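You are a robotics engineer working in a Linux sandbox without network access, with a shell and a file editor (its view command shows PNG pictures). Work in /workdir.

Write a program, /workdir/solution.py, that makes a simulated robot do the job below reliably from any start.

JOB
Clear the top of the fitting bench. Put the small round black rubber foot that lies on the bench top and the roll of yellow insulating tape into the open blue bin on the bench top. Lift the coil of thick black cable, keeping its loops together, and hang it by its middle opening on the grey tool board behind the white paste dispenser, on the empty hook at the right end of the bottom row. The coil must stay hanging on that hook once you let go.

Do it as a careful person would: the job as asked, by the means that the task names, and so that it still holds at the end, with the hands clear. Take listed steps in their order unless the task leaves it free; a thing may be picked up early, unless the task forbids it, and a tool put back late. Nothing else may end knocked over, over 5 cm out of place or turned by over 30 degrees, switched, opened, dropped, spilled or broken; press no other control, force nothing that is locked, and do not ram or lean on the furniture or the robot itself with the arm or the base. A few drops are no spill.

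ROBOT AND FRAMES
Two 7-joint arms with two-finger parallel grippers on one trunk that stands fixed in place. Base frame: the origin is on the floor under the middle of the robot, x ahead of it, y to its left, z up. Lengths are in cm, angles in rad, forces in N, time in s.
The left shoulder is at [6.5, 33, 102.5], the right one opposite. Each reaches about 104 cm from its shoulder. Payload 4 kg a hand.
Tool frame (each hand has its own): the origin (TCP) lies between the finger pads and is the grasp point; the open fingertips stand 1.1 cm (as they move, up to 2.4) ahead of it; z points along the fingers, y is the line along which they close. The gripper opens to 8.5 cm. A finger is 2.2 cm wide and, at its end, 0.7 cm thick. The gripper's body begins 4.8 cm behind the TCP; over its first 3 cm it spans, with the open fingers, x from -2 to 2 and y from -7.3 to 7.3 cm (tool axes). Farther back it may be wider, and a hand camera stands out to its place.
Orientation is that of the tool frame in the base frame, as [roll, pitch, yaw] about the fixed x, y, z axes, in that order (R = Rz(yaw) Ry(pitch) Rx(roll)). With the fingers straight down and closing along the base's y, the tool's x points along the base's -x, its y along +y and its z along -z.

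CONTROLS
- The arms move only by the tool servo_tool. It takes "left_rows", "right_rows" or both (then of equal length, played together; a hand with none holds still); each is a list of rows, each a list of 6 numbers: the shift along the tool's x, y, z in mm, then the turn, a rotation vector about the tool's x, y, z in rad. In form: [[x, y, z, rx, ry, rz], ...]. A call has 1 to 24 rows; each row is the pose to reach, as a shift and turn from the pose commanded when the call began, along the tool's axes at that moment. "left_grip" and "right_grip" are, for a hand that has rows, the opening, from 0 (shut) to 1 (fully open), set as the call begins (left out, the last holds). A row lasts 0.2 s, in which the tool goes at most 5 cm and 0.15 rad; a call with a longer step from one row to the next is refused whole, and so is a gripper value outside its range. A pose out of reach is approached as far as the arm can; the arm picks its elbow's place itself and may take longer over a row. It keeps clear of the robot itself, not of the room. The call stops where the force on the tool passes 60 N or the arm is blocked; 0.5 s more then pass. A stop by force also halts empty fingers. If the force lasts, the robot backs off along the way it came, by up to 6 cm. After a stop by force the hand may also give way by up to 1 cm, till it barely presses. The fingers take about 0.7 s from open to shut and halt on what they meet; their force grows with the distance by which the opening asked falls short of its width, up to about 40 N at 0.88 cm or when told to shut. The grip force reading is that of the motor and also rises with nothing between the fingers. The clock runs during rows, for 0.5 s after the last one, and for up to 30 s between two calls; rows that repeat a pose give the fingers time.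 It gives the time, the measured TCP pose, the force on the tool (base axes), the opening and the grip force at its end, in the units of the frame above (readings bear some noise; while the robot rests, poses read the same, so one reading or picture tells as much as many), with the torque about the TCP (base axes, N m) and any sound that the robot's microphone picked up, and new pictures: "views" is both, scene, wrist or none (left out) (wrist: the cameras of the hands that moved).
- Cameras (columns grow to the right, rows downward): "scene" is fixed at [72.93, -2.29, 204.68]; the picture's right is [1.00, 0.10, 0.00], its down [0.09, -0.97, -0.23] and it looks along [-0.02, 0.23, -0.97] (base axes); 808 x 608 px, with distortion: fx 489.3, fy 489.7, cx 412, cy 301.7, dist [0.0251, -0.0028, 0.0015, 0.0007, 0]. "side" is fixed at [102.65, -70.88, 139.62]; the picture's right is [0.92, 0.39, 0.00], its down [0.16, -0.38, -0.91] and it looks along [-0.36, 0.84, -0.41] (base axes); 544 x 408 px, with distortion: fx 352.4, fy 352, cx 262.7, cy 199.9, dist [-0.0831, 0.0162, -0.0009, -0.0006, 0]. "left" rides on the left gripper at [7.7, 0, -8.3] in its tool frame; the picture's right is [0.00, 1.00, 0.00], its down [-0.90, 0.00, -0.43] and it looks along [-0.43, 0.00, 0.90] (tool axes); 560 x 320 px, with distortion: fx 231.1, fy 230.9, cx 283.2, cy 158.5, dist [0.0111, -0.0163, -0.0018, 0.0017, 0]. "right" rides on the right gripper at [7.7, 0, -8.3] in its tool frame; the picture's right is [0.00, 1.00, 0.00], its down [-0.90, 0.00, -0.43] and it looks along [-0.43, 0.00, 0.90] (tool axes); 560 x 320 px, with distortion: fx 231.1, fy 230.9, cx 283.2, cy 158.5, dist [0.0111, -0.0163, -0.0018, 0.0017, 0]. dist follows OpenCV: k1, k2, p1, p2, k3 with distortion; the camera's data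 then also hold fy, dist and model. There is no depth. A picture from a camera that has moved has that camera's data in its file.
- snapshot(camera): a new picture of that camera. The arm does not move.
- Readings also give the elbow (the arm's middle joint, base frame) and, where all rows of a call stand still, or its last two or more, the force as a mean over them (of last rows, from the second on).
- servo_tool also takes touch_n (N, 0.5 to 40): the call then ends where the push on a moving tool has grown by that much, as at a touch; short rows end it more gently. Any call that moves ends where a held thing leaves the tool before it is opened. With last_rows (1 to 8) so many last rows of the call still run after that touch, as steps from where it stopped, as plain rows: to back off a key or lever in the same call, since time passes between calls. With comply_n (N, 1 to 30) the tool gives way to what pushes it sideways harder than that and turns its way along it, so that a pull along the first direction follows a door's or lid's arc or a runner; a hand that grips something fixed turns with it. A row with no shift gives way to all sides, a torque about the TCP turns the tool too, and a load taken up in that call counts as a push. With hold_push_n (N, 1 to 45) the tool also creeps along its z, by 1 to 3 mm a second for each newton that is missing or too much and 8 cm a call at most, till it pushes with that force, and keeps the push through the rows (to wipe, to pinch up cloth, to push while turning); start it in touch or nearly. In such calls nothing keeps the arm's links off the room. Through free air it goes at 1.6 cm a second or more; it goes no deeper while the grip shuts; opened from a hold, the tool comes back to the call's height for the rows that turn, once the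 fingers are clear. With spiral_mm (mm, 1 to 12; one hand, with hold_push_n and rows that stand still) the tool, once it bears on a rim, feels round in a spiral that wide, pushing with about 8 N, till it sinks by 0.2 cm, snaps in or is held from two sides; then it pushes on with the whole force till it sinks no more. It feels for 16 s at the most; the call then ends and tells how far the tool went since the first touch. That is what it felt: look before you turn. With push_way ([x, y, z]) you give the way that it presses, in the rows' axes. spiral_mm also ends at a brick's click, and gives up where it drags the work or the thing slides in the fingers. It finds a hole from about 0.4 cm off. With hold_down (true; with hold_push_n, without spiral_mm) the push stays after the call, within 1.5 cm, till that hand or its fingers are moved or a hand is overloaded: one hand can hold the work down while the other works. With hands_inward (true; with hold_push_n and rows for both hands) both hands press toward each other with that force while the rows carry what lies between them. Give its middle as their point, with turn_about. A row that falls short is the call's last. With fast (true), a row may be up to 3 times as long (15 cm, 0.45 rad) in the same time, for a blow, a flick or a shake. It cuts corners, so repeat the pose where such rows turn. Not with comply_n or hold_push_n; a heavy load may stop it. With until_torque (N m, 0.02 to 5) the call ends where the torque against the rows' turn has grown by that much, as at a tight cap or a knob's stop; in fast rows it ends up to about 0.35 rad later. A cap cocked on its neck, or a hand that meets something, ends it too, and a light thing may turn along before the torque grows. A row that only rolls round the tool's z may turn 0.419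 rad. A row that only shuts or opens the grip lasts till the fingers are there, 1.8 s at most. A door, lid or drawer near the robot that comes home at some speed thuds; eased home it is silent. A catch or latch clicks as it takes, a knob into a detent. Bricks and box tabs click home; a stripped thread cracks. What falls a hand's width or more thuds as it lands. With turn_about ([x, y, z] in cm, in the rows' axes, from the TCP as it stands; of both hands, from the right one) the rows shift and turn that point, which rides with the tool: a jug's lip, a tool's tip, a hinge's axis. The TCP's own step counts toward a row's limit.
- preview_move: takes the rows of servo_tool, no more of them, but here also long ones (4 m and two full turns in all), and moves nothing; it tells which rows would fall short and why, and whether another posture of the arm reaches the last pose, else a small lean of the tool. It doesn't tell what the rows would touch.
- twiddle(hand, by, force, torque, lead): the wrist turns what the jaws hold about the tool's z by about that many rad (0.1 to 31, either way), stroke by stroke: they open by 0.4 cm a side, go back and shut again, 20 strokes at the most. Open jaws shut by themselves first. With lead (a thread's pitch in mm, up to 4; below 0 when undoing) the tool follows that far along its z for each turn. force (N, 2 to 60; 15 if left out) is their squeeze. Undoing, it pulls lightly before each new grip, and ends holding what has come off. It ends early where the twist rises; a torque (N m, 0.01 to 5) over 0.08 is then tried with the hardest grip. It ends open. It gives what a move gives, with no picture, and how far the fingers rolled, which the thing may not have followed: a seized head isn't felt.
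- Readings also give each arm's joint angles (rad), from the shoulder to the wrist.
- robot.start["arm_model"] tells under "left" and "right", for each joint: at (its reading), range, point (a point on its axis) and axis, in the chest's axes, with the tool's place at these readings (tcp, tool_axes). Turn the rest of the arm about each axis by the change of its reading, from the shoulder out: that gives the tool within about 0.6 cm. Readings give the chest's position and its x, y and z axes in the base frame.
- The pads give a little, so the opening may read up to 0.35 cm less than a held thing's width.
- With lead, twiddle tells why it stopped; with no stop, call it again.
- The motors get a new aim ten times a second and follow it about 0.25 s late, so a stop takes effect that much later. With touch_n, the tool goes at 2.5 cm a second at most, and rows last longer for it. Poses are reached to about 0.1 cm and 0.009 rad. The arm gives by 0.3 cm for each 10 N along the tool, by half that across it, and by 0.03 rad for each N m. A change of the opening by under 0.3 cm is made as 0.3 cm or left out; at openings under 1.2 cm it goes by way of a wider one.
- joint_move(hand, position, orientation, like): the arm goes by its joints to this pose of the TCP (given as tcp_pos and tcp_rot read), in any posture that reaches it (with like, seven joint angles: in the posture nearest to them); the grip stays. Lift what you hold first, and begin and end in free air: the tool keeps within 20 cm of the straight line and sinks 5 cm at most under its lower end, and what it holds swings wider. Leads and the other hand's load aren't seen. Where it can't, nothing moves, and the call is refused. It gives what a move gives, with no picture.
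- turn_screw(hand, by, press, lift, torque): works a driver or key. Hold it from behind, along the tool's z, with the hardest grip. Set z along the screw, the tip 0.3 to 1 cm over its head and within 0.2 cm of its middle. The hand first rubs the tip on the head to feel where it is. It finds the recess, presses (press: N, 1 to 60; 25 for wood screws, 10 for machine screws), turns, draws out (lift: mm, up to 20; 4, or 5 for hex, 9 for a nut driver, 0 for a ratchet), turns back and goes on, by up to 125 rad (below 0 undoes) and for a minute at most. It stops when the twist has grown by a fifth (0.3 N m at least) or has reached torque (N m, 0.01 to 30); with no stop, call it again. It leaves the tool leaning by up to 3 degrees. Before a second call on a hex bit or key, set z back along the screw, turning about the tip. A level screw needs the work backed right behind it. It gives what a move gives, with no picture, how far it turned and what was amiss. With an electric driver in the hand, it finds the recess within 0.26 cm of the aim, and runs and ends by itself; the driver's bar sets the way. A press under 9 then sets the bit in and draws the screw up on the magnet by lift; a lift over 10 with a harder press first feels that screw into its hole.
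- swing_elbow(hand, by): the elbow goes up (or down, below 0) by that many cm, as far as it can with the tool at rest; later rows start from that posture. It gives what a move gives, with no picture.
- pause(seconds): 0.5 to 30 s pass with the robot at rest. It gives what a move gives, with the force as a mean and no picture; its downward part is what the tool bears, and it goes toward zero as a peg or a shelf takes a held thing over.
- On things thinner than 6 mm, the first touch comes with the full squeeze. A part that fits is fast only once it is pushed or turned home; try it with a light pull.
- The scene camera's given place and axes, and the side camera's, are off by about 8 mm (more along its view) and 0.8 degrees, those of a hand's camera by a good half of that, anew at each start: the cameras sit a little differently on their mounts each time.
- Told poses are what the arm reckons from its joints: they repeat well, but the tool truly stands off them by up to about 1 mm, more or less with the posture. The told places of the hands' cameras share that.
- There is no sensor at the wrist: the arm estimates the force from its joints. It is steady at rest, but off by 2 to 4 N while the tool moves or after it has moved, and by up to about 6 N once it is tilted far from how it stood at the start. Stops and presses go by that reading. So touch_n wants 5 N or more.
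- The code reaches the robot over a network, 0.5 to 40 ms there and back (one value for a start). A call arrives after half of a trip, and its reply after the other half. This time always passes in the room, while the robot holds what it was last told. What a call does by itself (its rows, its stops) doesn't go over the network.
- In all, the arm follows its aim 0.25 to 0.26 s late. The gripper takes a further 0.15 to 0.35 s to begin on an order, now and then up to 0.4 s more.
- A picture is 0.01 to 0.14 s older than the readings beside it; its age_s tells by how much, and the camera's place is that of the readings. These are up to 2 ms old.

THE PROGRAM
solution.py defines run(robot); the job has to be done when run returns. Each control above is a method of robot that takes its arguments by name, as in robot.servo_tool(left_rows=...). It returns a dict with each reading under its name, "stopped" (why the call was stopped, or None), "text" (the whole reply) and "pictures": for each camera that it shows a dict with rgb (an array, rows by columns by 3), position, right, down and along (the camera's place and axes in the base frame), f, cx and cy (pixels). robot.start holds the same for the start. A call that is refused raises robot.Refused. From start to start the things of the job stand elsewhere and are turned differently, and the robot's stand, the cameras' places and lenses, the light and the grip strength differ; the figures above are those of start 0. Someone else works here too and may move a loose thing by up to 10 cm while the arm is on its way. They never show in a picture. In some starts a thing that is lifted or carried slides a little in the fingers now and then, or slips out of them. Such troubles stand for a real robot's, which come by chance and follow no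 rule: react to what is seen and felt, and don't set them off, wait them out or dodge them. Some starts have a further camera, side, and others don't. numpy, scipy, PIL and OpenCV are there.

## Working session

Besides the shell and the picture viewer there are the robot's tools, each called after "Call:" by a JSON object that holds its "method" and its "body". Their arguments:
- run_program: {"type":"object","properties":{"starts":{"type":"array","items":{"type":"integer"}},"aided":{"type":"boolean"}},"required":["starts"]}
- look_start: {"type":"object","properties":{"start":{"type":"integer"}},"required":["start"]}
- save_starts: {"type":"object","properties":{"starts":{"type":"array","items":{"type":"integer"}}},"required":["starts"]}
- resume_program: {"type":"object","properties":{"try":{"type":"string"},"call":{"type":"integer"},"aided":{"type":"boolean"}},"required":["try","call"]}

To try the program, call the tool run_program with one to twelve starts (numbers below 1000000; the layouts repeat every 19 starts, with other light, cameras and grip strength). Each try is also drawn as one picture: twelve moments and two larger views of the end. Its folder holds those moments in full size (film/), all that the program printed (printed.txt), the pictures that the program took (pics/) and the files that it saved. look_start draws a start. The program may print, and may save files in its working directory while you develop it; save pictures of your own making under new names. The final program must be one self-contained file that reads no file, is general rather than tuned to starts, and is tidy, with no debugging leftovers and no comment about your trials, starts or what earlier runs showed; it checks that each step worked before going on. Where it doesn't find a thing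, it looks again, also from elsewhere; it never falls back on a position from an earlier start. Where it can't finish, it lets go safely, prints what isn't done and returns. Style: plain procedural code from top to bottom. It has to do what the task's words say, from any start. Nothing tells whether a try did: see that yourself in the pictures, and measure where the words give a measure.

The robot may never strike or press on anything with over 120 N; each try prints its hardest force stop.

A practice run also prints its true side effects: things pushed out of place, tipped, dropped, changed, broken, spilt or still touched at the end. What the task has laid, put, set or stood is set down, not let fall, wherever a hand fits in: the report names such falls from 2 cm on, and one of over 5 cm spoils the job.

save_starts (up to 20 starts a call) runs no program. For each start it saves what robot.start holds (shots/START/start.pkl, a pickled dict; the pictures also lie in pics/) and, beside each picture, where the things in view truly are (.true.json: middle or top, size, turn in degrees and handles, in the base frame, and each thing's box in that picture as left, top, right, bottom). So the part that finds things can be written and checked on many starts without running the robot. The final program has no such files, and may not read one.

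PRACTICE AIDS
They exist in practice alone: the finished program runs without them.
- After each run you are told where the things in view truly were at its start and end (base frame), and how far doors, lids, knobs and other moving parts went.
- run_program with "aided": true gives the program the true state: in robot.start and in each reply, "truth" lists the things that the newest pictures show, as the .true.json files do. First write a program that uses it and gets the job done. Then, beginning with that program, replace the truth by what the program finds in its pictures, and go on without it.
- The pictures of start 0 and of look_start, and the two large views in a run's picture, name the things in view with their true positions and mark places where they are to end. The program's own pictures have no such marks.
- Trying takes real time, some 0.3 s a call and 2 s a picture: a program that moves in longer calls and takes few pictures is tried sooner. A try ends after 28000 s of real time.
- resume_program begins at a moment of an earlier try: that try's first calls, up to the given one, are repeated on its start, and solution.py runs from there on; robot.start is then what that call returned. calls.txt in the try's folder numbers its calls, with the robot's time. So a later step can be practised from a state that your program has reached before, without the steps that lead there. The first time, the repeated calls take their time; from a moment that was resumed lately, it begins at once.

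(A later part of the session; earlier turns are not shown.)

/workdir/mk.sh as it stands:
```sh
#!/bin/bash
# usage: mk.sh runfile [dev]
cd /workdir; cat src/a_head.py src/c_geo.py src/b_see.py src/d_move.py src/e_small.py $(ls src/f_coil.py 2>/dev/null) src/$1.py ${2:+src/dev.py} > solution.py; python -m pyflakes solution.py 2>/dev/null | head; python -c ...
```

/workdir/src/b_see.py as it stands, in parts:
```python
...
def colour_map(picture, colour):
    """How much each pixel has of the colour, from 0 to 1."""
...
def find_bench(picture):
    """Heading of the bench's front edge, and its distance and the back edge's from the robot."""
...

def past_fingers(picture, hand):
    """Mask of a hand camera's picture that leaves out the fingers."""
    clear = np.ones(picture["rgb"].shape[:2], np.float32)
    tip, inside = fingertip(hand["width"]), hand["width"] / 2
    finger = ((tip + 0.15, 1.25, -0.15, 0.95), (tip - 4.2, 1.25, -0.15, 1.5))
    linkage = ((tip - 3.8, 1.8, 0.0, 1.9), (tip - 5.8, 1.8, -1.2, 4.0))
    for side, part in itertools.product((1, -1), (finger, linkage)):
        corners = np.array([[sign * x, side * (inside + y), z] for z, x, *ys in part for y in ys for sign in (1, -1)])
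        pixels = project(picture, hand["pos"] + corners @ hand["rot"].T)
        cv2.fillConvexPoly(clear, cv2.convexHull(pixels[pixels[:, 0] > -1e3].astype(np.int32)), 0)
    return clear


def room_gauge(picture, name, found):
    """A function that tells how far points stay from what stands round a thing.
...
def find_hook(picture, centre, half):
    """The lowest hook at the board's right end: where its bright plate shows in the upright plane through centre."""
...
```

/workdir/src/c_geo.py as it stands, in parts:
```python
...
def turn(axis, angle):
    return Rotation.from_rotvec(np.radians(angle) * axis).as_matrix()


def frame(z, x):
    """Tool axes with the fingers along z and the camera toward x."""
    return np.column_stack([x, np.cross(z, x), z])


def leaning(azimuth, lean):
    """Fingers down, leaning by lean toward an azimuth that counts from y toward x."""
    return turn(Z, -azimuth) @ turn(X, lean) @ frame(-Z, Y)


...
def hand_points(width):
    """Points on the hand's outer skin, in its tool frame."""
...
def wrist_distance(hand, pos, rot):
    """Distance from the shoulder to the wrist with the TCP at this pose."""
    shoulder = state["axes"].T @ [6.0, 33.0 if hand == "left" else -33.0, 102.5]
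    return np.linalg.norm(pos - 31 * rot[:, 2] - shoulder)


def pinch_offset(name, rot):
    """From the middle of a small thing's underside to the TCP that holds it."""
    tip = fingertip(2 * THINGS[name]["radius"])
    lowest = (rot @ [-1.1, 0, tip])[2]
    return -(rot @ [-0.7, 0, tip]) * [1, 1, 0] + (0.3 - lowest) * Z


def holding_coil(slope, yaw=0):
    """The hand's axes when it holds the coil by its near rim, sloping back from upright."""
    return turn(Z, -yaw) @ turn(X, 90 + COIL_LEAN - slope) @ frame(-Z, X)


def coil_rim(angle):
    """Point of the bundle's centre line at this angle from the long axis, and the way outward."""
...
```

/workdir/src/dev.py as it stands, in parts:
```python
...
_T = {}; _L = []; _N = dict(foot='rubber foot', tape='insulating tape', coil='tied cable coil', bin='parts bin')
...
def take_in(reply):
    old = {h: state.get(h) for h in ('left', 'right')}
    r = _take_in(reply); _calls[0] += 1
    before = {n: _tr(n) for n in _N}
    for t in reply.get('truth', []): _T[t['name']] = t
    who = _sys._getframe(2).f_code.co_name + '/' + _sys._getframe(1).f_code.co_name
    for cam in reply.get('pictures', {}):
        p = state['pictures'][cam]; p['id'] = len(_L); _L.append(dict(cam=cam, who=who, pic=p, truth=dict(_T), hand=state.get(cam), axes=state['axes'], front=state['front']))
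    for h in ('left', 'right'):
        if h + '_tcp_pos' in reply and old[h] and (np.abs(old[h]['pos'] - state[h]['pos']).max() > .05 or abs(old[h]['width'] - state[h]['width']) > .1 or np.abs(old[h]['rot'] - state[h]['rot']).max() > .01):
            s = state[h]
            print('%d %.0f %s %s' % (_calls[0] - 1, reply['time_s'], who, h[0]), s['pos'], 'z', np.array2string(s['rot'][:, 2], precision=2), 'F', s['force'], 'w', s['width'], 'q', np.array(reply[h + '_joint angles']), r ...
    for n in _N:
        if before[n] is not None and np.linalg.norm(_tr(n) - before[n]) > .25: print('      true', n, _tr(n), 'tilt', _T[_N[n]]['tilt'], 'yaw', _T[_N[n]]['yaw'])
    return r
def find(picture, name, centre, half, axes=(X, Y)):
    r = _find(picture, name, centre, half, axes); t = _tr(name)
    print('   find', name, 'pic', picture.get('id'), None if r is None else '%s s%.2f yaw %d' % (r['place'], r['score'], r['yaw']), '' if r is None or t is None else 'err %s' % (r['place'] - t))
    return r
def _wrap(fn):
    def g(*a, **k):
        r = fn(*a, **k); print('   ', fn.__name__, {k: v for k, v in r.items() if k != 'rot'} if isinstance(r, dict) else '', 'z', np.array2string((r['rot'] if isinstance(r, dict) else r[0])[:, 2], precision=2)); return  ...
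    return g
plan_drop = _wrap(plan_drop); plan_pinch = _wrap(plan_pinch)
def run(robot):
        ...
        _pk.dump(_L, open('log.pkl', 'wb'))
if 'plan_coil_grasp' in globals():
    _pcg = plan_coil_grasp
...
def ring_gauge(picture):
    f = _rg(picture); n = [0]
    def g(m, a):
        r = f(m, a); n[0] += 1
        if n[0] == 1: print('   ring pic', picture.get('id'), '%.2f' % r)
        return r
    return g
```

View /workdir/v/a.png

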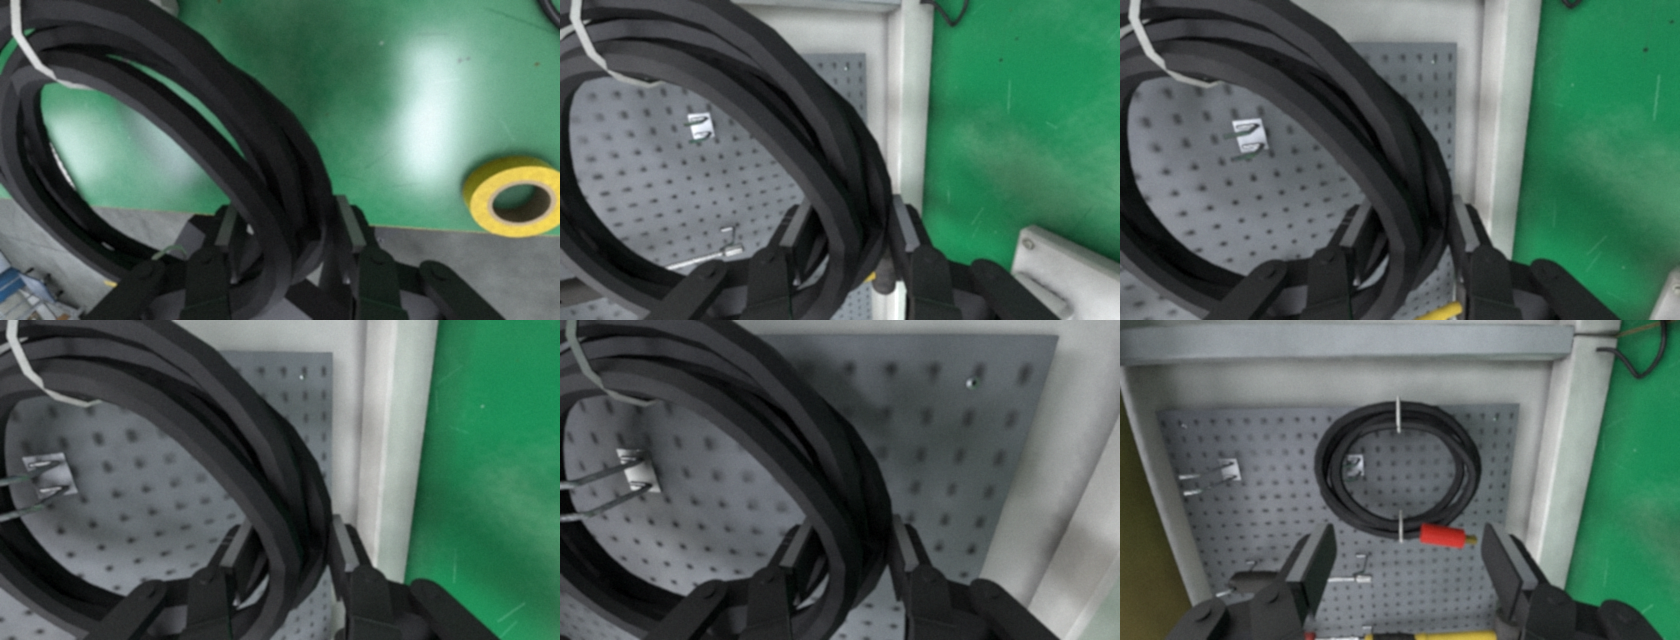

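```bash
cd /workdir && cat > src/a_head.py <<'E'
"""Clear the fitting bench: foot and tape into the bin, the cable coil onto its hook.

Lengths are in cm and angles in degrees. Places are given in the bench's frame:
from the robot's origin, x runs to the right along the front edge, y into the
bench and z up. The right hand takes the foot and the tape, the left the coil.
"""
import itertools

import cv2
import numpy as np
from scipy.optimize import minimize
from scipy.spatial.transform import Rotation

X, Y, Z = np.eye(3)
BENCH_TOP = 78.0
BIN_HALF = np.array([11.5, 8.2])        # half length and width of the rim
BIN_FLOOR, BIN_DEPTH = 79.6, 7.1
COIL_AXES = np.array([10.4, 8.7])       # half axes of the bundle's centre line
COIL_LEAN = 20                          # of the fingers, inward, when they take the coil's rim
COIL_OPENING = 6.6
COIL_HOLD = 1.05 * Z                    # the bundle's centre between the fingers, in the tool's frame
LONGEST_REACH = 72.6                    # from the shoulder to the wrist
ATTEMPTS = 10

# colour, height of the outline over the bench, half size of its masks, least score of a find
THINGS = {
    "foot": dict(colour="black", height=0.8, span=3, sure=0.33, radius=1.6),
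    "tape": dict(colour="yellow", height=0.95, span=5, sure=0.5, radius=3.1),
    "coil": dict(colour="black", height=2.0, span=18, sure=0.42),
    "bin": dict(colour="blue", height=8.4, span=16, sure=0.5),
}

# joint angles near which the long moves end
OVER_BENCH = {"left": [0.7, 0.7, 0.6, 1.3, 0.0, 1.3, 0.0], "right": [0.6, 0.5, 0.0, 1.2, 0.0, 1.0, 0.0]}
AT_BOARD = [0.55, 0.75, 1.1, 1.6, 0.2, -0.1, 0.7]

# the bench's frame, the newest readings and pictures, where things were last seen, the way a load has come
state = {}


class Setback(Exception):
    """An attempt has gone wrong, and may be made again."""


class Trouble(Exception):
    """A part of the job cannot be done."""


E
cat > src/d_move.py <<'E'
# ---------------------------------------------------------------- moves

def take_in(reply):
    """Keep a reply's readings and pictures in the bench's frame; return why it stopped."""
    to_bench = state["axes"].T
    for hand in ("left", "right"):
        if hand + "_tcp_pos" in reply:
            rot = Rotation.from_euler("xyz", reply[hand + "_tcp_rot"]).as_matrix()
            state[hand] = dict(pos=to_bench @ reply[hand + "_tcp_pos"], rot=to_bench @ rot,
                               force=to_bench @ reply[hand + "_ft_force"], width=reply[hand + "_width"],
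                               elbow=to_bench @ reply[hand + "_elbow"])
    for camera, picture in reply.get("pictures", {}).items():
        picture = {**picture, **{key: to_bench @ picture[key] for key in ("position", "right", "down", "along")}}
        picture["clear"] = np.ones(picture["rgb"].shape[:2], np.float32)
        if camera in ("left", "right"):
            mask_fingers(picture, state[camera])
        state["pictures"][camera] = picture
    return reply.get("stopped")


def look(robot, camera):
    take_in(robot.snapshot(camera=camera))
    return state["pictures"][camera]


def drive(robot, hand, pos, rot, step=3.0, spin=5.0, opening=None, pivot=np.zeros(3), **options):
    """Go to a pose by step cm and spin degrees a row; return why the arm stopped early, if it did.

    The pivot, a point in the tool's frame, goes straight.
    """
    if opening is not None:
        options[hand + "_grip"] = min(opening / 8.5, 1.0)
    for _ in range(8):
        now = state[hand]
        travel = now["rot"].T @ (pos + rot @ pivot - now["pos"]) - pivot
        twist = Rotation.from_matrix(now["rot"].T @ rot).as_rotvec()
        count = int(max(np.linalg.norm(travel) / step, np.degrees(np.linalg.norm(twist)) / spin)) + 1
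        rows = []
        for part in np.minimum(np.arange(1, min(count + 1, 24) + 1) / count, 1):
            swerve = Rotation.from_rotvec(part * twist).apply(pivot) - pivot
            rows.append([*(10 * (part * travel - swerve)), *(part * twist)])
        stopped = take_in(robot.servo_tool(**{hand + "_rows": rows}, **options))
        if stopped or count <= 24:
            return stopped
    return "it makes no headway"


def check_pose(hand, pos, rot, stopped):
    turned = Rotation.from_matrix(state[hand]["rot"].T @ rot).magnitude()
    if stopped or np.linalg.norm(state[hand]["pos"] - pos) > 3 or turned > 0.15:
        raise Setback(f"the {hand} hand did not get where it should: {stopped or 'out of reach'}")


def move(robot, hand, pos, rot=None, **options):
    """Go straight to a pose through free air."""
    rot = state[hand]["rot"] if rot is None else rot
    check_pose(hand, pos, rot, drive(robot, hand, pos, rot, **options))


def shift(robot, hand, by, **options):
    move(robot, hand, state[hand]["pos"] + by, **options)


def feel(robot, hand, by, force, step=0.25):
    """Creep on till the push has grown by force; tell whether it has."""
    return bool(drive(robot, hand, state[hand]["pos"] + by, state[hand]["rot"], step=step, touch_n=force))


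def swing(robot, hand, pos, rot, posture):
    """Go to a pose by the joints, ending near a posture; or straight, where the joints find no way."""
    try:
        stopped = take_in(robot.joint_move(hand=hand, position=list(state["axes"] @ pos), like=posture,
                                           orientation=list(Rotation.from_matrix(state["axes"] @ rot).as_euler("xyz"))))
    except robot.Refused:
        stopped = drive(robot, hand, pos, rot)
    check_pose(hand, pos, rot, stopped)


def set_opening(robot, hand, opening):
    """Open or shut the fingers, and wait for them."""
    take_in(robot.servo_tool(**{hand + "_rows": [[0] * 6] * 5, hand + "_grip": min(opening / 8.5, 1.0)}))


def holds(hand):
    """Whether the fingers are shut on what they have taken."""
    return bool(state["trail"]) and state[hand]["width"] > 0.6 * state["trail"][0]["width"]


def carry(robot, hand, pos, rot=None, posture=None, **options):
    """Move with a load, note the way for going back, and check that the load is still there."""
    if posture:
        swing(robot, hand, pos, rot, posture)
    else:
        move(robot, hand, pos, rot, **options)
    state["trail"].append(state[hand])
    if not holds(hand):
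        raise Setback("the load has slipped out")


def let_go(robot, hand):
    """Take any load back the way it came, set it down and open the hand."""
    if holds(hand):
        taken = state["trail"][0]
        for pose in state["trail"][:0:-1]:
            drive(robot, hand, pose["pos"], pose["rot"], step=2)
        drive(robot, hand, taken["pos"], taken["rot"], step=0.5, touch_n=8)
        set_opening(robot, hand, state[hand]["width"] + 1.6)
    elif state["trail"] and state[hand]["pos"][2] < 90:
        set_opening(robot, hand, state["trail"][0]["width"] + 1.6)
    state["trail"] = []


def withdraw(robot, hand):
    """Bring an empty hand up from the bench, and back from the board."""
    pos, rot = state[hand]["pos"], state[hand]["rot"]
    if rot[2, 2] > -0.55 and pos[1] > state["front"] + 22:
        drive(robot, hand, np.array([pos[0] + 3, state["front"] + 18, max(pos[2], 104)]), rot, step=2)
    elif pos[2] < 96:
        drive(robot, hand, np.array([pos[0], pos[1], 98]), rot, step=2)


def park(robot, hand):
    """Take a hand out of the way of the other and of the scene camera."""
    withdraw(robot, hand)
    if hand == "left":
        swing(robot, hand, np.array([-10, state["front"] - 2, 122]), leaning(0, 10), OVER_BENCH[hand])
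    else:
        swing(robot, hand, np.array([55, state["front"] - 25, 118]), leaning(0, 30), OVER_BENCH[hand])


E
cat > src/e_small.py <<'E'
# ---------------------------------------------------------------- searching

def view_from_above(robot, hand, place):
    """A picture of the hand's camera from high above a place, or from as near as the arm gets."""
    withdraw(robot, hand)
    rot = leaning(0, 12) if hand == "left" else leaning(10, 28)
    pos = np.array([place[0] + 1, max(place[1], state["front"] + 3) - 7, 106.0 if hand == "left" else 101.0])
    while wrist_distance(hand, pos, rot) > 71 and pos[1] > 30:
        pos -= [0.5, 1, 0]
    if state[hand]["width"] < 8:
        set_opening(robot, hand, 8.5)
    if np.linalg.norm(pos - state[hand]["pos"]) > 2 or np.trace(state[hand]["rot"].T @ rot) < 2.99:
        swing(robot, hand, pos, rot, OVER_BENCH[hand])
    return look(robot, hand)


def find_on_bench(picture, name, place=None, half=None):
    """Find a thing that lies on the bench: near a place, or else anywhere before the robot."""
    if place is None:
        depth = 44 if name != "coil" else state["back"] - state["front"]
        place, half = (35, state["front"] - 1 + depth / 2), (60, depth / 2)
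    return find(picture, name, np.array([place[0], place[1], BENCH_TOP + THINGS[name]["height"]]), half)


def places_to_look(robot, hand, name):
    """Where a thing was last seen, where the scene camera sees it, and then all along the bench."""
    if name in state["places"]:
        yield state["places"][name]
        park(robot, hand)
    seen = find_on_bench(look(robot, "scene"), name)
    if seen:
        yield seen["place"]
    for x in (5, 20) if hand == "left" else (15, 35, 55):
        yield np.array([x, state["front"] + 10])


def search(robot, hand, name):
    """Find a thing, and end with the hand's camera above it."""
    for place in places_to_look(robot, hand, name):
        found = find_on_bench(view_from_above(robot, hand, place), name, place, 16)
        if found and np.linalg.norm(found["place"][:2] - place[:2]) > 5:
            found = find_on_bench(view_from_above(robot, hand, found["place"]), name, found["place"], 6)
        if found:
            state["places"][name] = found["place"]
            return found
    raise Trouble(f"the {name} is nowhere to be seen")


# ---------------------------------------------------------------- foot and tape

def in_bin(picture, name, box):
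    """Where a thing lies in the bin, or None."""
    found = find(picture, name, box["place"] * [1, 1, 0] + (BIN_FLOOR + THINGS[name]["height"]) * Z, 12)
    if found and np.all(np.abs((found["place"] - box["place"]) @ turn(Z, box["yaw"]))[:2] < BIN_HALF - 1):
        return found["place"]
    return None


def plan_drop(name, box, others, leans):
    """Where in the bin to set a thing down, and how to hold the hand, so that it clears the walls and the others."""
    radius = THINGS[name]["radius"]
    skin = hand_points(2 * radius + 0.8)
    along = turn(Z, box["yaw"])
    floor = box["place"] * [1, 1, 0] + BIN_FLOOR * Z
    best = None
    for azimuth, lean in itertools.product(range(-10, 51, 10), leans):
        rot = leaning(azimuth - box["yaw"], lean)
        offset = pinch_offset(name, rot)
        for a, b in itertools.product(range(-5, 7), np.arange(0, 6.6 - radius)):
            spot = floor + along @ [a, b, 0]
            if wrist_distance("right", spot + offset, rot) > LONGEST_REACH:
                continue
            points = spot + offset + skin @ rot.T
            inside = (points - floor) @ along
            to_walls = np.min(BIN_HALF - 0.7 - np.abs(inside[:, :2]), axis=1)
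            room = np.maximum(to_walls, inside[:, 2] - BIN_DEPTH).min()
            for other, size in others:
                gaps = np.linalg.norm((np.vstack([points[inside[:, 2] < 2.5], spot]) - other)[:, :2], axis=1) - size
                room = min(room, gaps.min() + 0.3, gaps[-1] - radius + 0.3)
            merit = min(room, 1.3) - 0.005 * lean - (0.03 * abs(a) if others else 0.12 * a)
            if best is None or merit > best["merit"]:
                best = dict(merit=merit, pos=spot + offset, rot=rot, lean=lean, room=room)
    if best is None:
        raise Setback("the bin is out of reach")
    return best


def plan_pinch(name, found, lean):
    """The hand's axes and opening that take a small thing with the most room round the fingers."""
    room = room_gauge(state["pictures"]["right"], name, found)
    base = found["place"] * [1, 1, 0] + BENCH_TOP * Z
    best = None
    for azimuth, play in itertools.product(range(-50, 81, 10), (2.3, 1.5)):
        rot, opening = leaning(azimuth, lean), 2 * THINGS[name]["radius"] + play
        pos = base + pinch_offset(name, rot)
        if 27 < wrist_distance("right", pos, rot) < LONGEST_REACH:
            merit = min(room(pos + hand_points(opening) @ rot.T), 1.5) + 0.5 * play - 0.006 * abs(azimuth - 10)
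            if best is None or merit > best[0]:
                best = (merit, rot, opening)
    if best is None:
        raise Trouble(f"the {name} is out of reach")
    return best[1:]


def pick_small(robot, name, found, lean):
    """Take the foot or the tape off the bench, keeping an eye on it on the way down."""
    rot, opening = plan_pinch(name, found, lean)
    place = found["place"]
    grasp = place * [1, 1, 0] + BENCH_TOP * Z + pinch_offset(name, rot)
    swing(robot, "right", grasp + 16 * Z, rot, OVER_BENCH["right"])
    for height, tolerance in ((8, 2.0), (3, 1.2), (0, 0.7)):
        move(robot, "right", grasp + height * Z, rot, step=2 if height else 0.5, opening=opening, touch_n=8)
        seen = find_on_bench(look(robot, "right"), name, place, 3)
        if not seen or np.linalg.norm(seen["place"] - place) > tolerance:
            raise Setback(f"the {name} is no longer where it was")
        grasp, place = grasp + seen["place"] - place, seen["place"]
    set_opening(robot, "right", 0)
    state["trail"] = [state["right"]]
    if abs(state["right"]["width"] - 2 * THINGS[name]["radius"] + 0.2) > 0.7:
        raise Setback(f"the fingers have missed the {name}")
    carry(robot, "right", state["right"]["pos"] + 1.5 * Z, step=1)


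def drop_in_bin(robot, name, box, others, lean):
    """Carry what the right hand holds into the bin, and set it down on the floor."""
    x, y, _ = state["right"]["pos"]
    carry(robot, "right", np.array([x, max(y, min(y + 4, state["front"] + 7)), 92]), step=2)
    for _ in range(3):
        plan = plan_drop(name, box, others, [lean])
        carry(robot, "right", plan["pos"] + [0, -2.5, 11], plan["rot"], step=2.5)
        picture = look(robot, "right")
        picture["clear"] *= colour_map(picture, THINGS[name]["colour"]) < 0.3
        seen = find_on_bench(picture, "bin", box["place"], 3)
        if not seen or np.linalg.norm(seen["place"] - box["place"]) > 2 or abs(seen["yaw"] - box["yaw"]) > 10:
            raise Setback("the bin is no longer where it was")
        break
    carry(robot, "right", plan["pos"] + [0, -0.5, 4], step=1.5, touch_n=8)
    carry(robot, "right", plan["pos"] + 1.6 * Z, step=0.5, touch_n=8)
    feel(robot, "right", -(2.9 if plan["room"] > 0.6 else 1.0 + min(plan["room"], 0)) * Z, 5, step=0.15)
    state["trail"] = []
    set_opening(robot, "right", state["right"]["width"] + 1.0)
    move(robot, "right", plan["pos"] + [0, -0.3, 4], step=1)
    move(robot, "right", plan["pos"] + [0, -3, 12], step=2)


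def put_in_bin(robot, name):
    """Put the foot or the tape into the bin, until it is seen to lie there."""
    for attempt in range(ATTEMPTS + 1):
        try:
            box = search(robot, "right", "bin")
            content = {thing: in_bin(state["pictures"]["right"], thing, box) for thing in ("foot", "tape")}
            if content[name] is not None:
                return
            if attempt < ATTEMPTS:
                others = [(place, THINGS[thing]["radius"]) for thing, place in content.items() if place is not None]
                lean = plan_drop(name, box, others, range(26, 51, 3))["lean"]
                pick_small(robot, name, search(robot, "right", name), lean)
                drop_in_bin(robot, name, box, others, lean)
        except Setback as setback:
            print(f"{name}: {setback}")
            let_go(robot, "right")
    raise Trouble(f"the {name} would not go into the bin")


E
cat > src/f_coil.py <<'E'
# ---------------------------------------------------------------- the hook

def nearest_point(rays):
    """The point nearest to all rays."""
    across = [np.eye(3) - np.outer(way, way) / (way @ way) for _, way in rays]
    return np.linalg.solve(sum(across), sum(a @ start for a, (start, _) in zip(across, rays)))


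def survey_hook(robot):
    """The middle of the hook's plate, from a view from afar and two from nearer.

    The plate shines when it is seen from below.
    """
    rot = holding_coil(25, 5)
    withdraw(robot, "left")
    set_opening(robot, "left", 8.5)
    for x, z in ((20, 106), (27, 100), (17, 112)):
        afar = np.array([x, state["front"] + 15, z])
        swing(robot, "left", afar, rot, AT_BOARD)
        guess = find_hook(look(robot, "left"), np.array([15, state["back"] + 3, 118]), (35, 25))
        if guess is None:
            continue
        rays = []
        for offset in ([1, -34, -5], [1, -34, -20]):
            move(robot, "left", guess + offset, rot)
            picture = look(robot, "left")
            seen = find_hook(picture, guess - 8 * Z, (6, 18))
            if seen is not None:
                rays.append((picture["position"], seen - picture["position"]))
        move(robot, "left", afar, rot)
        if len(rays) == 2 and np.linalg.norm(nearest_point(rays) - guess) < 8:
            return nearest_point(rays)
    raise Trouble("the hook is not to be seen")


# ---------------------------------------------------------------- the coil

def coil_grasp(found, angle):
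    """The hand's pose that takes the coil's rim at an angle from its long axis, and which way that rim faces."""
    point, outward = (turn(Z, found["yaw"]) @ vector for vector in coil_rim(angle))
    heading = np.degrees(np.arctan2(outward[1], outward[0]))
    rot = turn(Z, heading) @ turn(Y, COIL_LEAN) @ frame(-Z, Y)
    return found["place"] + point - rot @ COIL_HOLD, rot, heading


def plan_coil_grasp(found):
    """The pose that takes the coil near an end of its long axis, clear of the ties, with the most room."""
    room = room_gauge(state["pictures"]["left"], "coil", found)
    best = None
    for end, off in itertools.product((0, 180), range(-28, 29, 7)):
        pos, rot, heading = coil_grasp(found, end + off)
        if -115 < heading < 70 and 29 < wrist_distance("left", pos, rot) < LONGEST_REACH:
            merit = min(room(pos + hand_points(COIL_OPENING) @ rot.T), 1.5) - 0.02 * abs(off) - 0.003 * abs(heading + 30)
            if best is None or merit > best[0]:
                best = (merit, pos, rot)
    if best is None:
        raise Trouble("the coil is out of reach")
    return best[1:]


def pick_coil(robot, found):
    """Take the whole bundle at the rim and lift the coil level; return its middle and axes in the tool's frame."""
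    pos, rot = plan_coil_grasp(found)
    axes = turn(Z, found["yaw"])
    swing(robot, "left", pos - 16 * rot[:, 2], rot, OVER_BENCH["left"])
    for back in (9, 4.5, 0):
        move(robot, "left", pos - back * rot[:, 2], rot, step=2 if back else 0.5, opening=COIL_OPENING, touch_n=10)
        if ring_gauge(look(robot, "left"))(found["place"], axes) < 0.42:
            raise Setback("it is no longer where it was")
    set_opening(robot, "left", 0)
    state["trail"] = [state["left"]]
    if not 3.3 < state["left"]["width"] < 5.7:
        raise Setback("the fingers have missed the bundle")
    carry(robot, "left", state["left"]["pos"] + 10 * Z, step=0.5, touch_n=30)
    return rot.T @ (found["place"] - pos), rot.T @ axes


def coil_in_hand(robot, middle, axes):
    """See how the coil has settled in the fingers: its far rim in the tool's frame, and how far it has rolled."""
    gauge, hand = ring_gauge(look(robot, "left")), state["left"]

    def pose(change):
        twist = turn(X, 6 * change[0]) @ turn(axes[:, 2], 6 * change[1])
        return COIL_HOLD + twist @ (middle - COIL_HOLD) + [change[2], 0, change[3]], twist @ axes

    def cost(change):
        place, lie = pose(change)
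        return 0.005 * change[1:] @ change[1:] - gauge(hand["pos"] + hand["rot"] @ place, hand["rot"] @ lie)

    start = min(([roll, 0, 0, 0] for roll in range(-4, 5)), key=lambda change: cost(np.array(change)))
    fit = minimize(cost, start, method="Nelder-Mead",
                   options=dict(initial_simplex=start + np.eye(5, 4), xatol=0.05, fatol=0.002, maxfev=200))
    if -fit.fun < 0.45 or abs(6 * fit.x[0]) > 26:
        raise Setback("it sits badly in the fingers")
    place, lie = pose(fit.x)
    up = np.cross(lie[:, 2], X)
    up *= np.sign(up @ place)
    return place + up / np.linalg.norm((up @ lie)[:2] / COIL_AXES), 6 * fit.x[0]


def hook_coil(robot, hook, middle, axes):
    """Carry the coil to the board, put its opening over the hook, turn it upright and let go."""
    for y, z, slope, yaw in ((state["front"] + 12, 102, 80, -15), (hook[1] - 40, 110, 60, 0)):
        rot = holding_coil(slope, yaw)
        carry(robot, "left", np.array([hook[0] + 2, y, z]) - rot @ middle, rot, step=2, spin=4, pivot=middle)
    rot = holding_coil(48, 8)
    carry(robot, "left", hook + [0, -25, -1.5] - rot @ middle, rot, posture=AT_BOARD)
    for distance in (12, 7):
        far, roll = coil_in_hand(robot, middle, axes)
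        rot = holding_coil(45 + roll, 8)
        carry(robot, "left", hook + [0, -distance, 6] - rot @ far, rot, step=1, pivot=far, touch_n=12)

    # the far rim goes over the prongs to the board, and down till they bear it
    if not feel(robot, "left", 7.5 * Y, 7):
        raise Setback("it has not met the board")
    carry(robot, "left", state["left"]["pos"] - 0.2 * Y)
    if not feel(robot, "left", -6 * Z, 6) or not holds("left"):
        raise Setback("it has not met the hook")
    rim = state["left"]["pos"] + state["left"]["rot"] @ far
    print("   rim", rim - hook, far, roll)
    rot = holding_coil(15 + roll, 3)
    carry(robot, "left", rim + [0, 0.5, -0.2] - rot @ far, rot, spin=2, pivot=far)
    feel(robot, "left", 1.5 * Y, 8, step=0.2)
    print("   rim", state["left"]["pos"] + state["left"]["rot"] @ far - hook)
    state["trail"] = []
    set_opening(robot, "left", state["left"]["width"] + 1.4)
    set_opening(robot, "left", 7.6)
    shift(robot, "left", -10 * Y, step=1)


def hanging_coil(robot, hook):
    """The middle of the coil if it is seen to hang round the hook, else None."""
    move(robot, "left", hook + [2, -32, -6], holding_coil(25, 8), opening=8.5)
    found = find(look(robot, "left"), "coil", hook + [0, -4.5, -8], 5, axes=(X, Z))
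    if found and np.linalg.norm((found["place"] - hook + 8 * Z)[::2]) < 4:
        return found["place"]
    return None


def hang_coil(robot):
    """Hang the coil on the hook, until it is seen to hang there."""
    hook = None
    for _ in range(ATTEMPTS):
        try:
            if hook is None:
                hook = survey_hook(robot)
            hook_coil(robot, hook, *pick_coil(robot, search(robot, "left", "coil")))
            if hanging_coil(robot, hook) is not None:
                return
            print("coil: it has not stayed on the hook")
        except Setback as setback:
            print(f"coil: {setback}")
            let_go(robot, "left")
    raise Trouble("the coil would not hang on the hook")


E
cat > src/z_main.py <<'E'
# ---------------------------------------------------------------- the job

def run(robot):
    heading, front, back = find_bench(robot.start["pictures"]["scene"])
    state.update(axes=turn(Z, heading), front=front, back=back, pictures={}, places={}, trail=[])
    take_in(robot.start)
    for name in THINGS:
        seen = find_on_bench(state["pictures"]["scene"], name)
        if seen:
            state["places"][name] = seen["place"]

    undone = []
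    steps = [("left", park, "left"), ("right", put_in_bin, "foot"), ("right", put_in_bin, "tape"),
             ("right", park, "right"), ("left", hang_coil), ("left", withdraw, "left")]
    for hand, step, *arguments in steps:
        try:
            step(robot, *arguments)
        except (Setback, Trouble, robot.Refused) as trouble:
            undone.append(str(trouble))
            let_go(robot, hand)
            withdraw(robot, hand)
    print("Not done: " + "; ".join(undone) if undone else "The foot and the tape lie in the bin, and the coil hangs.")
E
python - <<'E'
s=open('/workdir/src/b_see.py').read()
s=s.replace('''def past_fingers(picture, hand):
    """Mask of a hand camera's picture that leaves out the fingers."""
    clear = np.ones(picture["rgb"].shape[:2], np.float32)
''','''def mask_fingers(picture, hand):
    """Mark what the fingers hide in their camera's picture."""
''').replace('''        cv2.fillConvexPoly(clear, cv2.convexHull(pixels[pixels[:, 0] > -1e3].astype(np.int32)), 0)
    return clear
''','''        cv2.fillConvexPoly(picture["clear"], cv2.convexHull(pixels[pixels[:, 0] > -1e3].astype(np.int32)), 0)
''')
open('/workdir/src/b_see.py','w').write(s)
s=open('/workdir/src/dev.py').read()
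a=s.index("if 'plan_coil_grasp' in"); b=s.index('_rg = ')
s=s[:a]+s[b:]
s=s.replace("plan_drop = _wrap(plan_drop);","plan_coil_grasp = _wrap(plan_coil_grasp); plan_drop = _wrap(plan_drop);").replace("else r[0])[:, 2]","else r[0] if r[0].ndim == 2 else r[1])[:, 2]")
s=s.replace("who = _sys._getframe(2).f_code.co_name + '/' + _sys._getframe(1).f_code.co_name","f = _sys._getframe(1); names = []\n    while f and len(names) < 6: names.append(f.f_code.co_name); f = f.f_back\n    k = min([i for i, n in enumerate(names) if n not in ('drive', 'move', 'shift', 'feel', 'swing', 'carry', 'look', 'set_opening')]); who = names[k] + '/' + names[max(k - 1, 0)]")
s=s.replace("> .05 or",">.15 or").replace("np.array(reply[h + '_joint angles']), r or '')","np.array(reply[h + '_joint angles']), 'Ez %.0f' % s['elbow'][2], (r or '')[:75])")
s=s.replace("{k: v for k, v in r.items() if k != 'rot'} if isinstance(r, dict) else ''","'pos %s lean %d room %.1f' % (r['pos'], r['lean'], r['room']) if isinstance(r, dict) else ''")
s+='''_sh = survey_hook
def survey_hook(robot):
    h = _sh(robot); ht = min((4.4, 9.4, 14.4, 19.4), key=lambda t: abs(t - (turn(Z, 45) @ state['axes'] @ h)[0]))
    print('   hook', h, 'err', h - state['axes'].T @ turn(Z, -45) @ [ht, 122.0, 118.3]); return h
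_run2 = run
def run(robot):
    _run2(robot); take_in(robot.pause(seconds=1))
    if 'tied cable coil' in _T: print('END coil', turn(Z, 45) @ _T['tied cable coil']['centre'], _T['tied cable coil']['tilt'])
'''
open('/workdir/src/dev.py','w').write(s)
E
./mk.sh z_main dev
```

```text
(no output)
```

Call:
{"method": "run_program", "body": {"starts": [0,6], "aided": true}}

```text
start 0: the program ran to its end; ended at 220 s after 104 calls; force stops 0; side effects: none; picture: runs/023_start0/film.png
truly, at the start (base frame, cm): rubber foot middle [62.9, 13.0, 78.8], turned 26.0 degrees; parts bin middle [95.6, -9.1, 82.8], turned 45.0 degrees; insulating tape middle [70.1, 4.3, 78.9], turned 135.0 degrees; tied cable coil middle [51.2, 35.6, 81.2], turned 135.0 degrees; bottom right middle tool board hook top [98.2, 70.7, 117.7], turned -45.0 degrees; paste dispenser lever middle [57.2, 57.2, 116.5], turned to -0.0 degrees (shut 0.0, open 70.0); paste dispenser ram middle [52.7, 59.8, 100.0], slid to -0.0 (shut 0.0, open 6.0)
truly, at the end (base frame, cm): rubber foot middle [93.9, -5.7, 80.6], turned 15.0 degrees; parts bin middle [95.2, -9.1, 82.9], turned 51.0 degrees; insulating tape middle [97.6, -8.0, 81.2], turned 72.0 degrees; tied cable coil middle [95.6, 68.7, 110.9], turned 45.0 degrees; bottom right middle tool board hook top [98.2, 70.7, 117.7], turned -45.0 degrees; paste dispenser lever middle [57.2, 57.2, 116.5], turned to -0.0 degrees (shut 0.0, open 70.0); paste dispenser ram middle [52.7, 59.8, 100.0], slid to -0.0 (shut 0.0, open 6.0); driver cord middle [81.7, 27.8, 78.6]; electric screwdriver middle [79.1, 8.4, 79.8], turned -45.0 degrees; driver controller torque dial middle [97.1, 35.6, 82.0], turned to 0.0 degrees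 (shut 0.0, open 240.0)
truly, parts that move: paste dispenser lever turns from 0 (shut) to 70 (open) degrees: -0 at the start, -0 to -0 on the way, -0 at the end; paste dispenser ram slides from 0 (shut) to 60 (open) mm: -0 at the start, -0 to -0 on the way, -0 at the end; screwdriver bit turns from 0 (shut) to 360 (open) degrees: 0 at the start, 0 to 4.4 on the way, 4.4 at the end; driver controller torque dial turns from 0 (shut) to 240 (open) degrees: 0 at the start, 0 to 0 on the way, 0 at the end; driver controller power switch turns from 0 (shut) to 60 (open) degrees: -0 at the start, -0 to -0 on the way, -0 at the end
y l [ 17.9  95.6 109.3] z [ 0.13  0.93 -0.36] F [ 0.6 -0.6 -9.8] w 4.08 q [ 0.5  0.8  1.   1.5  0.5 -0.   0.4] Ez 132 
      true coil [ 18.6 103.3 117. ] tilt 51 yaw 38.0
   ring pic 31 0.32
92 189 hook_coil/carry l [ 17.8 100.5 109.2] z [ 0.13  0.93 -0.35] F [  1.7  -1.8 -12. ] w 4.08 q [0.3 0.8 0.8 1.4 0.6 0.1 0.4] Ez 131 
      true coil [ 18.5 108.2 116.9] tilt 51 yaw 37.0
93 193 hook_coil/feel l [ 17.9 104.4 108.6] z [ 0.13  0.93 -0.34] F [ -0.4  -1.9 -11.8] w 4.08 q [0.2 0.9 0.8 1.2 0.6 0.1 0.4] Ez 129 stopped in row 19 (left hand): the force on the tool changed by as much as 
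      true coil [ 18.5 112.  116.4] tilt 52 yaw 37.0
94 195 hook_coil/carry l [ 17.9 104.2 108.8] z [ 0.13  0.93 -0.34] F [  2.3  -1.1 -11.4] w 4.08 q [0.2 0.9 0.8 1.2 0.6 0.1 0.4] Ez 129 
95 199 hook_coil/feel l [ 17.8 104.4 104.9] z [ 0.13  0.94 -0.33] F [ 0.4 -0.7 -6.2] w 4.08 q [ 0.2  1.   0.9  1.3  0.5 -0.   0.3] Ez 126 stopped in row 20 (left hand): the force on the tool changed by as much as 
      true coil [ 18.5 111.8 112.8] tilt 53 yaw 37.0
   rim [-0.1 -3.6  2.1] [  0.3 -19.    8. ] -4.103895032616372
96 203 hook_coil/carry l [ 19.4 113.6 100.3] z [0.05 0.98 0.17] F [ 0.2 -2.8  5.3] w 4.03 q [ 0.2  1.8  2.   0.9 -0.3  0.1 -0.2] Ez 91 
      true coil [ 19.  116.2 110.9] tilt 83 yaw 45.0
97 205 hook_coil/feel l [ 19.4 114.6 100.2] z [0.05 0.98 0.18] F [-0.2  2.5  0.7] w 3.87 q [ 0.1  1.8  2.1  0.8 -0.3  0.2 -0.2] Ez 91 stopped in row 6 (left hand): the force on the tool changed by as much as w
      true coil [ 19.  116.7 110.9] tilt 86 yaw 46.0
   rim [-0.3 -2.6  2.3]
98 208 hook_coil/set_opening l [ 19.4 114.6  99.9] z [0.05 0.98 0.17] F [-0.6 -0.8  1.3] w 5.25 q [ 0.1  1.8  2.1  0.8 -0.3  0.1 -0.2] Ez 91 
      true coil [ 19.  116.2 110.9] tilt 82 yaw 45.0
99 210 hook_coil/set_opening l [ 19.5 114.5  99.9] z [0.05 0.98 0.17] F [-0.5 -0.9  1. ] w 7.65 q [ 0.1  1.8  2.1  0.8 -0.3  0.1 -0.2] Ez 91 
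100 213 hook_coil/shift l [ 19.4 104.3  99.9] z [0.05 0.98 0.17] F [ 0.3 -2.  -0.5] w 7.65 q [ 0.4  1.9  1.9  1.3 -0.3 -0.1 -0.1] Ez 90 
101 215 hanging_coil/move l [ 22.1  89.7 112.1] z [ 0.14  0.99 -0.08] F [-0.7 -0.1  1. ] w 8.51 q [ 0.8  1.2  1.5  1.7  0.3 -0.2  0.2] Ez 119 
   find coil pic 32 [ 18.5 117.2 109.8] s0.61 yaw 76 err [-0.5  1.  -1.1]
103 218 withdraw/drive l [ 25.2  66.1 112.2] z [ 0.14  0.99 -0.08] F [ 0.2 -3.2 -0.4] w 8.51 q [1.4 1.2 1.7 2.  0.2 0.1 0.2] Ez 117 
The foot and the tape lie in the bin, and the coil hangs.
END coil [ 19.  116.2 110.9] 83

start 6: the program ran to its end; ended at 337 s after 169 calls; force stops 0; side effects: none; picture: runs/023_start6/film.png
truly, at the start (base frame, cm): rubber foot middle [56.4, 16.1, 78.8], turned -93.0 degrees; parts bin middle [85.0, 1.6, 82.8], turned 45.0 degrees; insulating tape middle [50.3, 29.2, 78.9], turned 50.0 degrees; tied cable coil middle [59.1, 56.9, 81.2], turned -140.0 degrees; bottom right middle tool board hook top [87.6, 81.3, 117.7], turned -45.0 degrees; paste dispenser lever middle [46.6, 67.8, 116.5], turned to -0.0 degrees (shut 0.0, open 70.0); paste dispenser ram middle [42.1, 70.4, 100.0], slid to -0.0 (shut 0.0, open 6.0)
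truly, at the end (base frame, cm): rubber foot middle [83.3, 6.4, 80.7], turned -79.0 degrees; parts bin middle [84.8, 1.8, 82.9], turned 45.0 degrees; insulating tape middle [55.3, 23.4, 78.9], turned 52.0 degrees; tied cable coil middle [85.6, 78.8, 110.9], turned -135.0 degrees; bottom right middle tool board hook top [87.6, 81.3, 117.7], turned -45.0 degrees; paste dispenser lever middle [46.6, 67.8, 116.5], turned to -0.0 degrees (shut 0.0, open 70.0); paste dispenser ram middle [42.1, 70.4, 100.0], slid to -0.0 (shut 0.0, open 6.0); driver cord middle [71.0, 38.5, 78.7]; electric screwdriver middle [68.5, 19.2, 79.8], turned -45.0 degrees; driver controller torque dial middle [86.5, 46.2, 82.0], turned to 0.0 degrees (shut 0.0, open 240.0)
truly, parts that move: paste dispenser lever turns from 0 (shut) to 70 (open) degrees: -0 at the start, -0 to -0 on the way, -0 at the end; paste dispenser ram slides from 0 (shut) to 60 (open) mm: -0 at the start, -0 to -0 on the way, -0 at the end; screwdriver bit turns from 0 (shut) to 360 (open) degrees: 0 at the start, 0 to 0.2 on the way, 0.2 at the end; driver controller torque dial turns from 0 (shut) to 240 (open) degrees: 0 at the start, 0 to 0 on the way, 0 at the end; driver controller power switch turns from 0 (shut) to 60 (open) degrees: -0 at the start, -0 to -0 on the way, -0 at the end
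] F [ -1.   -0.6 -12.7] w 4.72 q [ 0.4  0.4  0.9  1.8  2.9  0.  -1.7] Ez 141 
      true coil [  7.1  97.6 117.6] tilt 39 yaw -143.0
   ring pic 60 0.44
155 301 hook_coil/carry l [  4.   96.7 109.9] z [ 0.13  0.93 -0.34] F [ -3.1  -2.9 -11.5] w 4.64 q [ 0.   0.5  0.5  1.8  2.8  0.3 -1.6] Ez 139 
      true coil [  6.  103.9 117.6] tilt 47 yaw -143.0
   ring pic 61 0.45
157 304 hook_coil/carry l [  3.6 101.  110.2] z [ 0.13  0.93 -0.35] F [ -2.6  -2.2 -13.5] w 4.64 q [-0.2  0.6  0.4  1.6  2.7  0.2 -1.4] Ez 138 
      true coil [  5.7 108.3 117.9] tilt 47 yaw -143.0
158 308 hook_coil/feel l [  3.8 104.5 109.5] z [ 0.13  0.93 -0.34] F [ -0.9  -2.  -13.3] w 4.61 q [-0.2  0.6  0.4  1.5  2.8  0.2 -1.4] Ez 136 stopped in row 17 (left hand): the force on the tool changed by as much as 
      true coil [  5.8 111.5 117.3] tilt 48 yaw -143.0
160 314 hook_coil/feel l [  3.7 104.3 105.3] z [ 0.13  0.94 -0.32] F [-2.1 -1.4 -9.9] w 4.61 q [-0.3  0.7  0.2  1.6  2.7  0.3 -1.4] Ez 135 stopped in row 21 (left hand): the force on the tool changed by as much as 
      true coil [  5.6 111.2 113.3] tilt 49 yaw -142.0
   rim [-0.1 -4.2  1.6] [  0.4 -18.9   9.3] -4.338157062236545
161 318 hook_coil/carry l [  5.4 113.5 100.5] z [0.06 0.99 0.16] F [-2.4 -2.4 -0.2] w 4.43 q [-0.3  1.2  0.2  1.3  2.7  1.  -1.5] Ez 119 
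      true coil [  6.4 115.7 110.9] tilt 80 yaw -135.0
162 321 hook_coil/feel l [  5.4 115.  100.3] z [0.06 0.99 0.16] F [-2.  -0.7  1.3] w 4.1 q [-0.3  1.2  0.3  1.2  2.7  0.9 -1.5] Ez 118 
      true coil [  6.3 116.5 110.9] tilt 85 yaw -135.0
   rim [ 0.1 -2.2  1.9]
163 325 hook_coil/set_opening l [  5.4 114.9  99.8] z [0.06 0.99 0.15] F [-1.8 -1.  -1.2] w 5.47 q [-0.3  1.2  0.2  1.2  2.7  0.9 -1.5] Ez 118 
      true coil [  6.3 116.2 110.9] tilt 83 yaw -135.0
164 327 hook_coil/set_opening l [  5.4 114.9  99.8] z [0.06 0.99 0.15] F [-2.3 -1.  -1.3] w 7.6 q [-0.3  1.2  0.2  1.2  2.7  0.9 -1.5] Ez 118 
165 330 hook_coil/shift l [  5.4 104.9  99.3] z [0.06 0.99 0.15] F [-0.7 -1.8 -3.8] w 7.56 q [-0.2  1.1  0.2  1.6  2.7  1.2 -1.5] Ez 122 
166 332 hanging_coil/move l [  8.1  91.2 112.6] z [ 0.14  0.99 -0.09] F [-3.  -1.  -1.5] w 8.53 q [-0.1  0.5  0.2  2.   2.6  0.8 -1.3] Ez 139 
   find coil pic 62 [  6.5 118.8 110.9] s0.64 yaw -96 err [ 0.2  2.6 -0. ]
168 335 withdraw/drive l [ 11.1  66.2 112.6] z [ 0.14  0.99 -0.09] F [-1.7 -1.7 -3.5] w 8.53 q [ 0.5  0.3 -0.   2.4  1.9  1.3 -1.1] Ez 143 
Not done: the tape would not go into the bin
END coil [  4.8 116.2 110.9] 83
```

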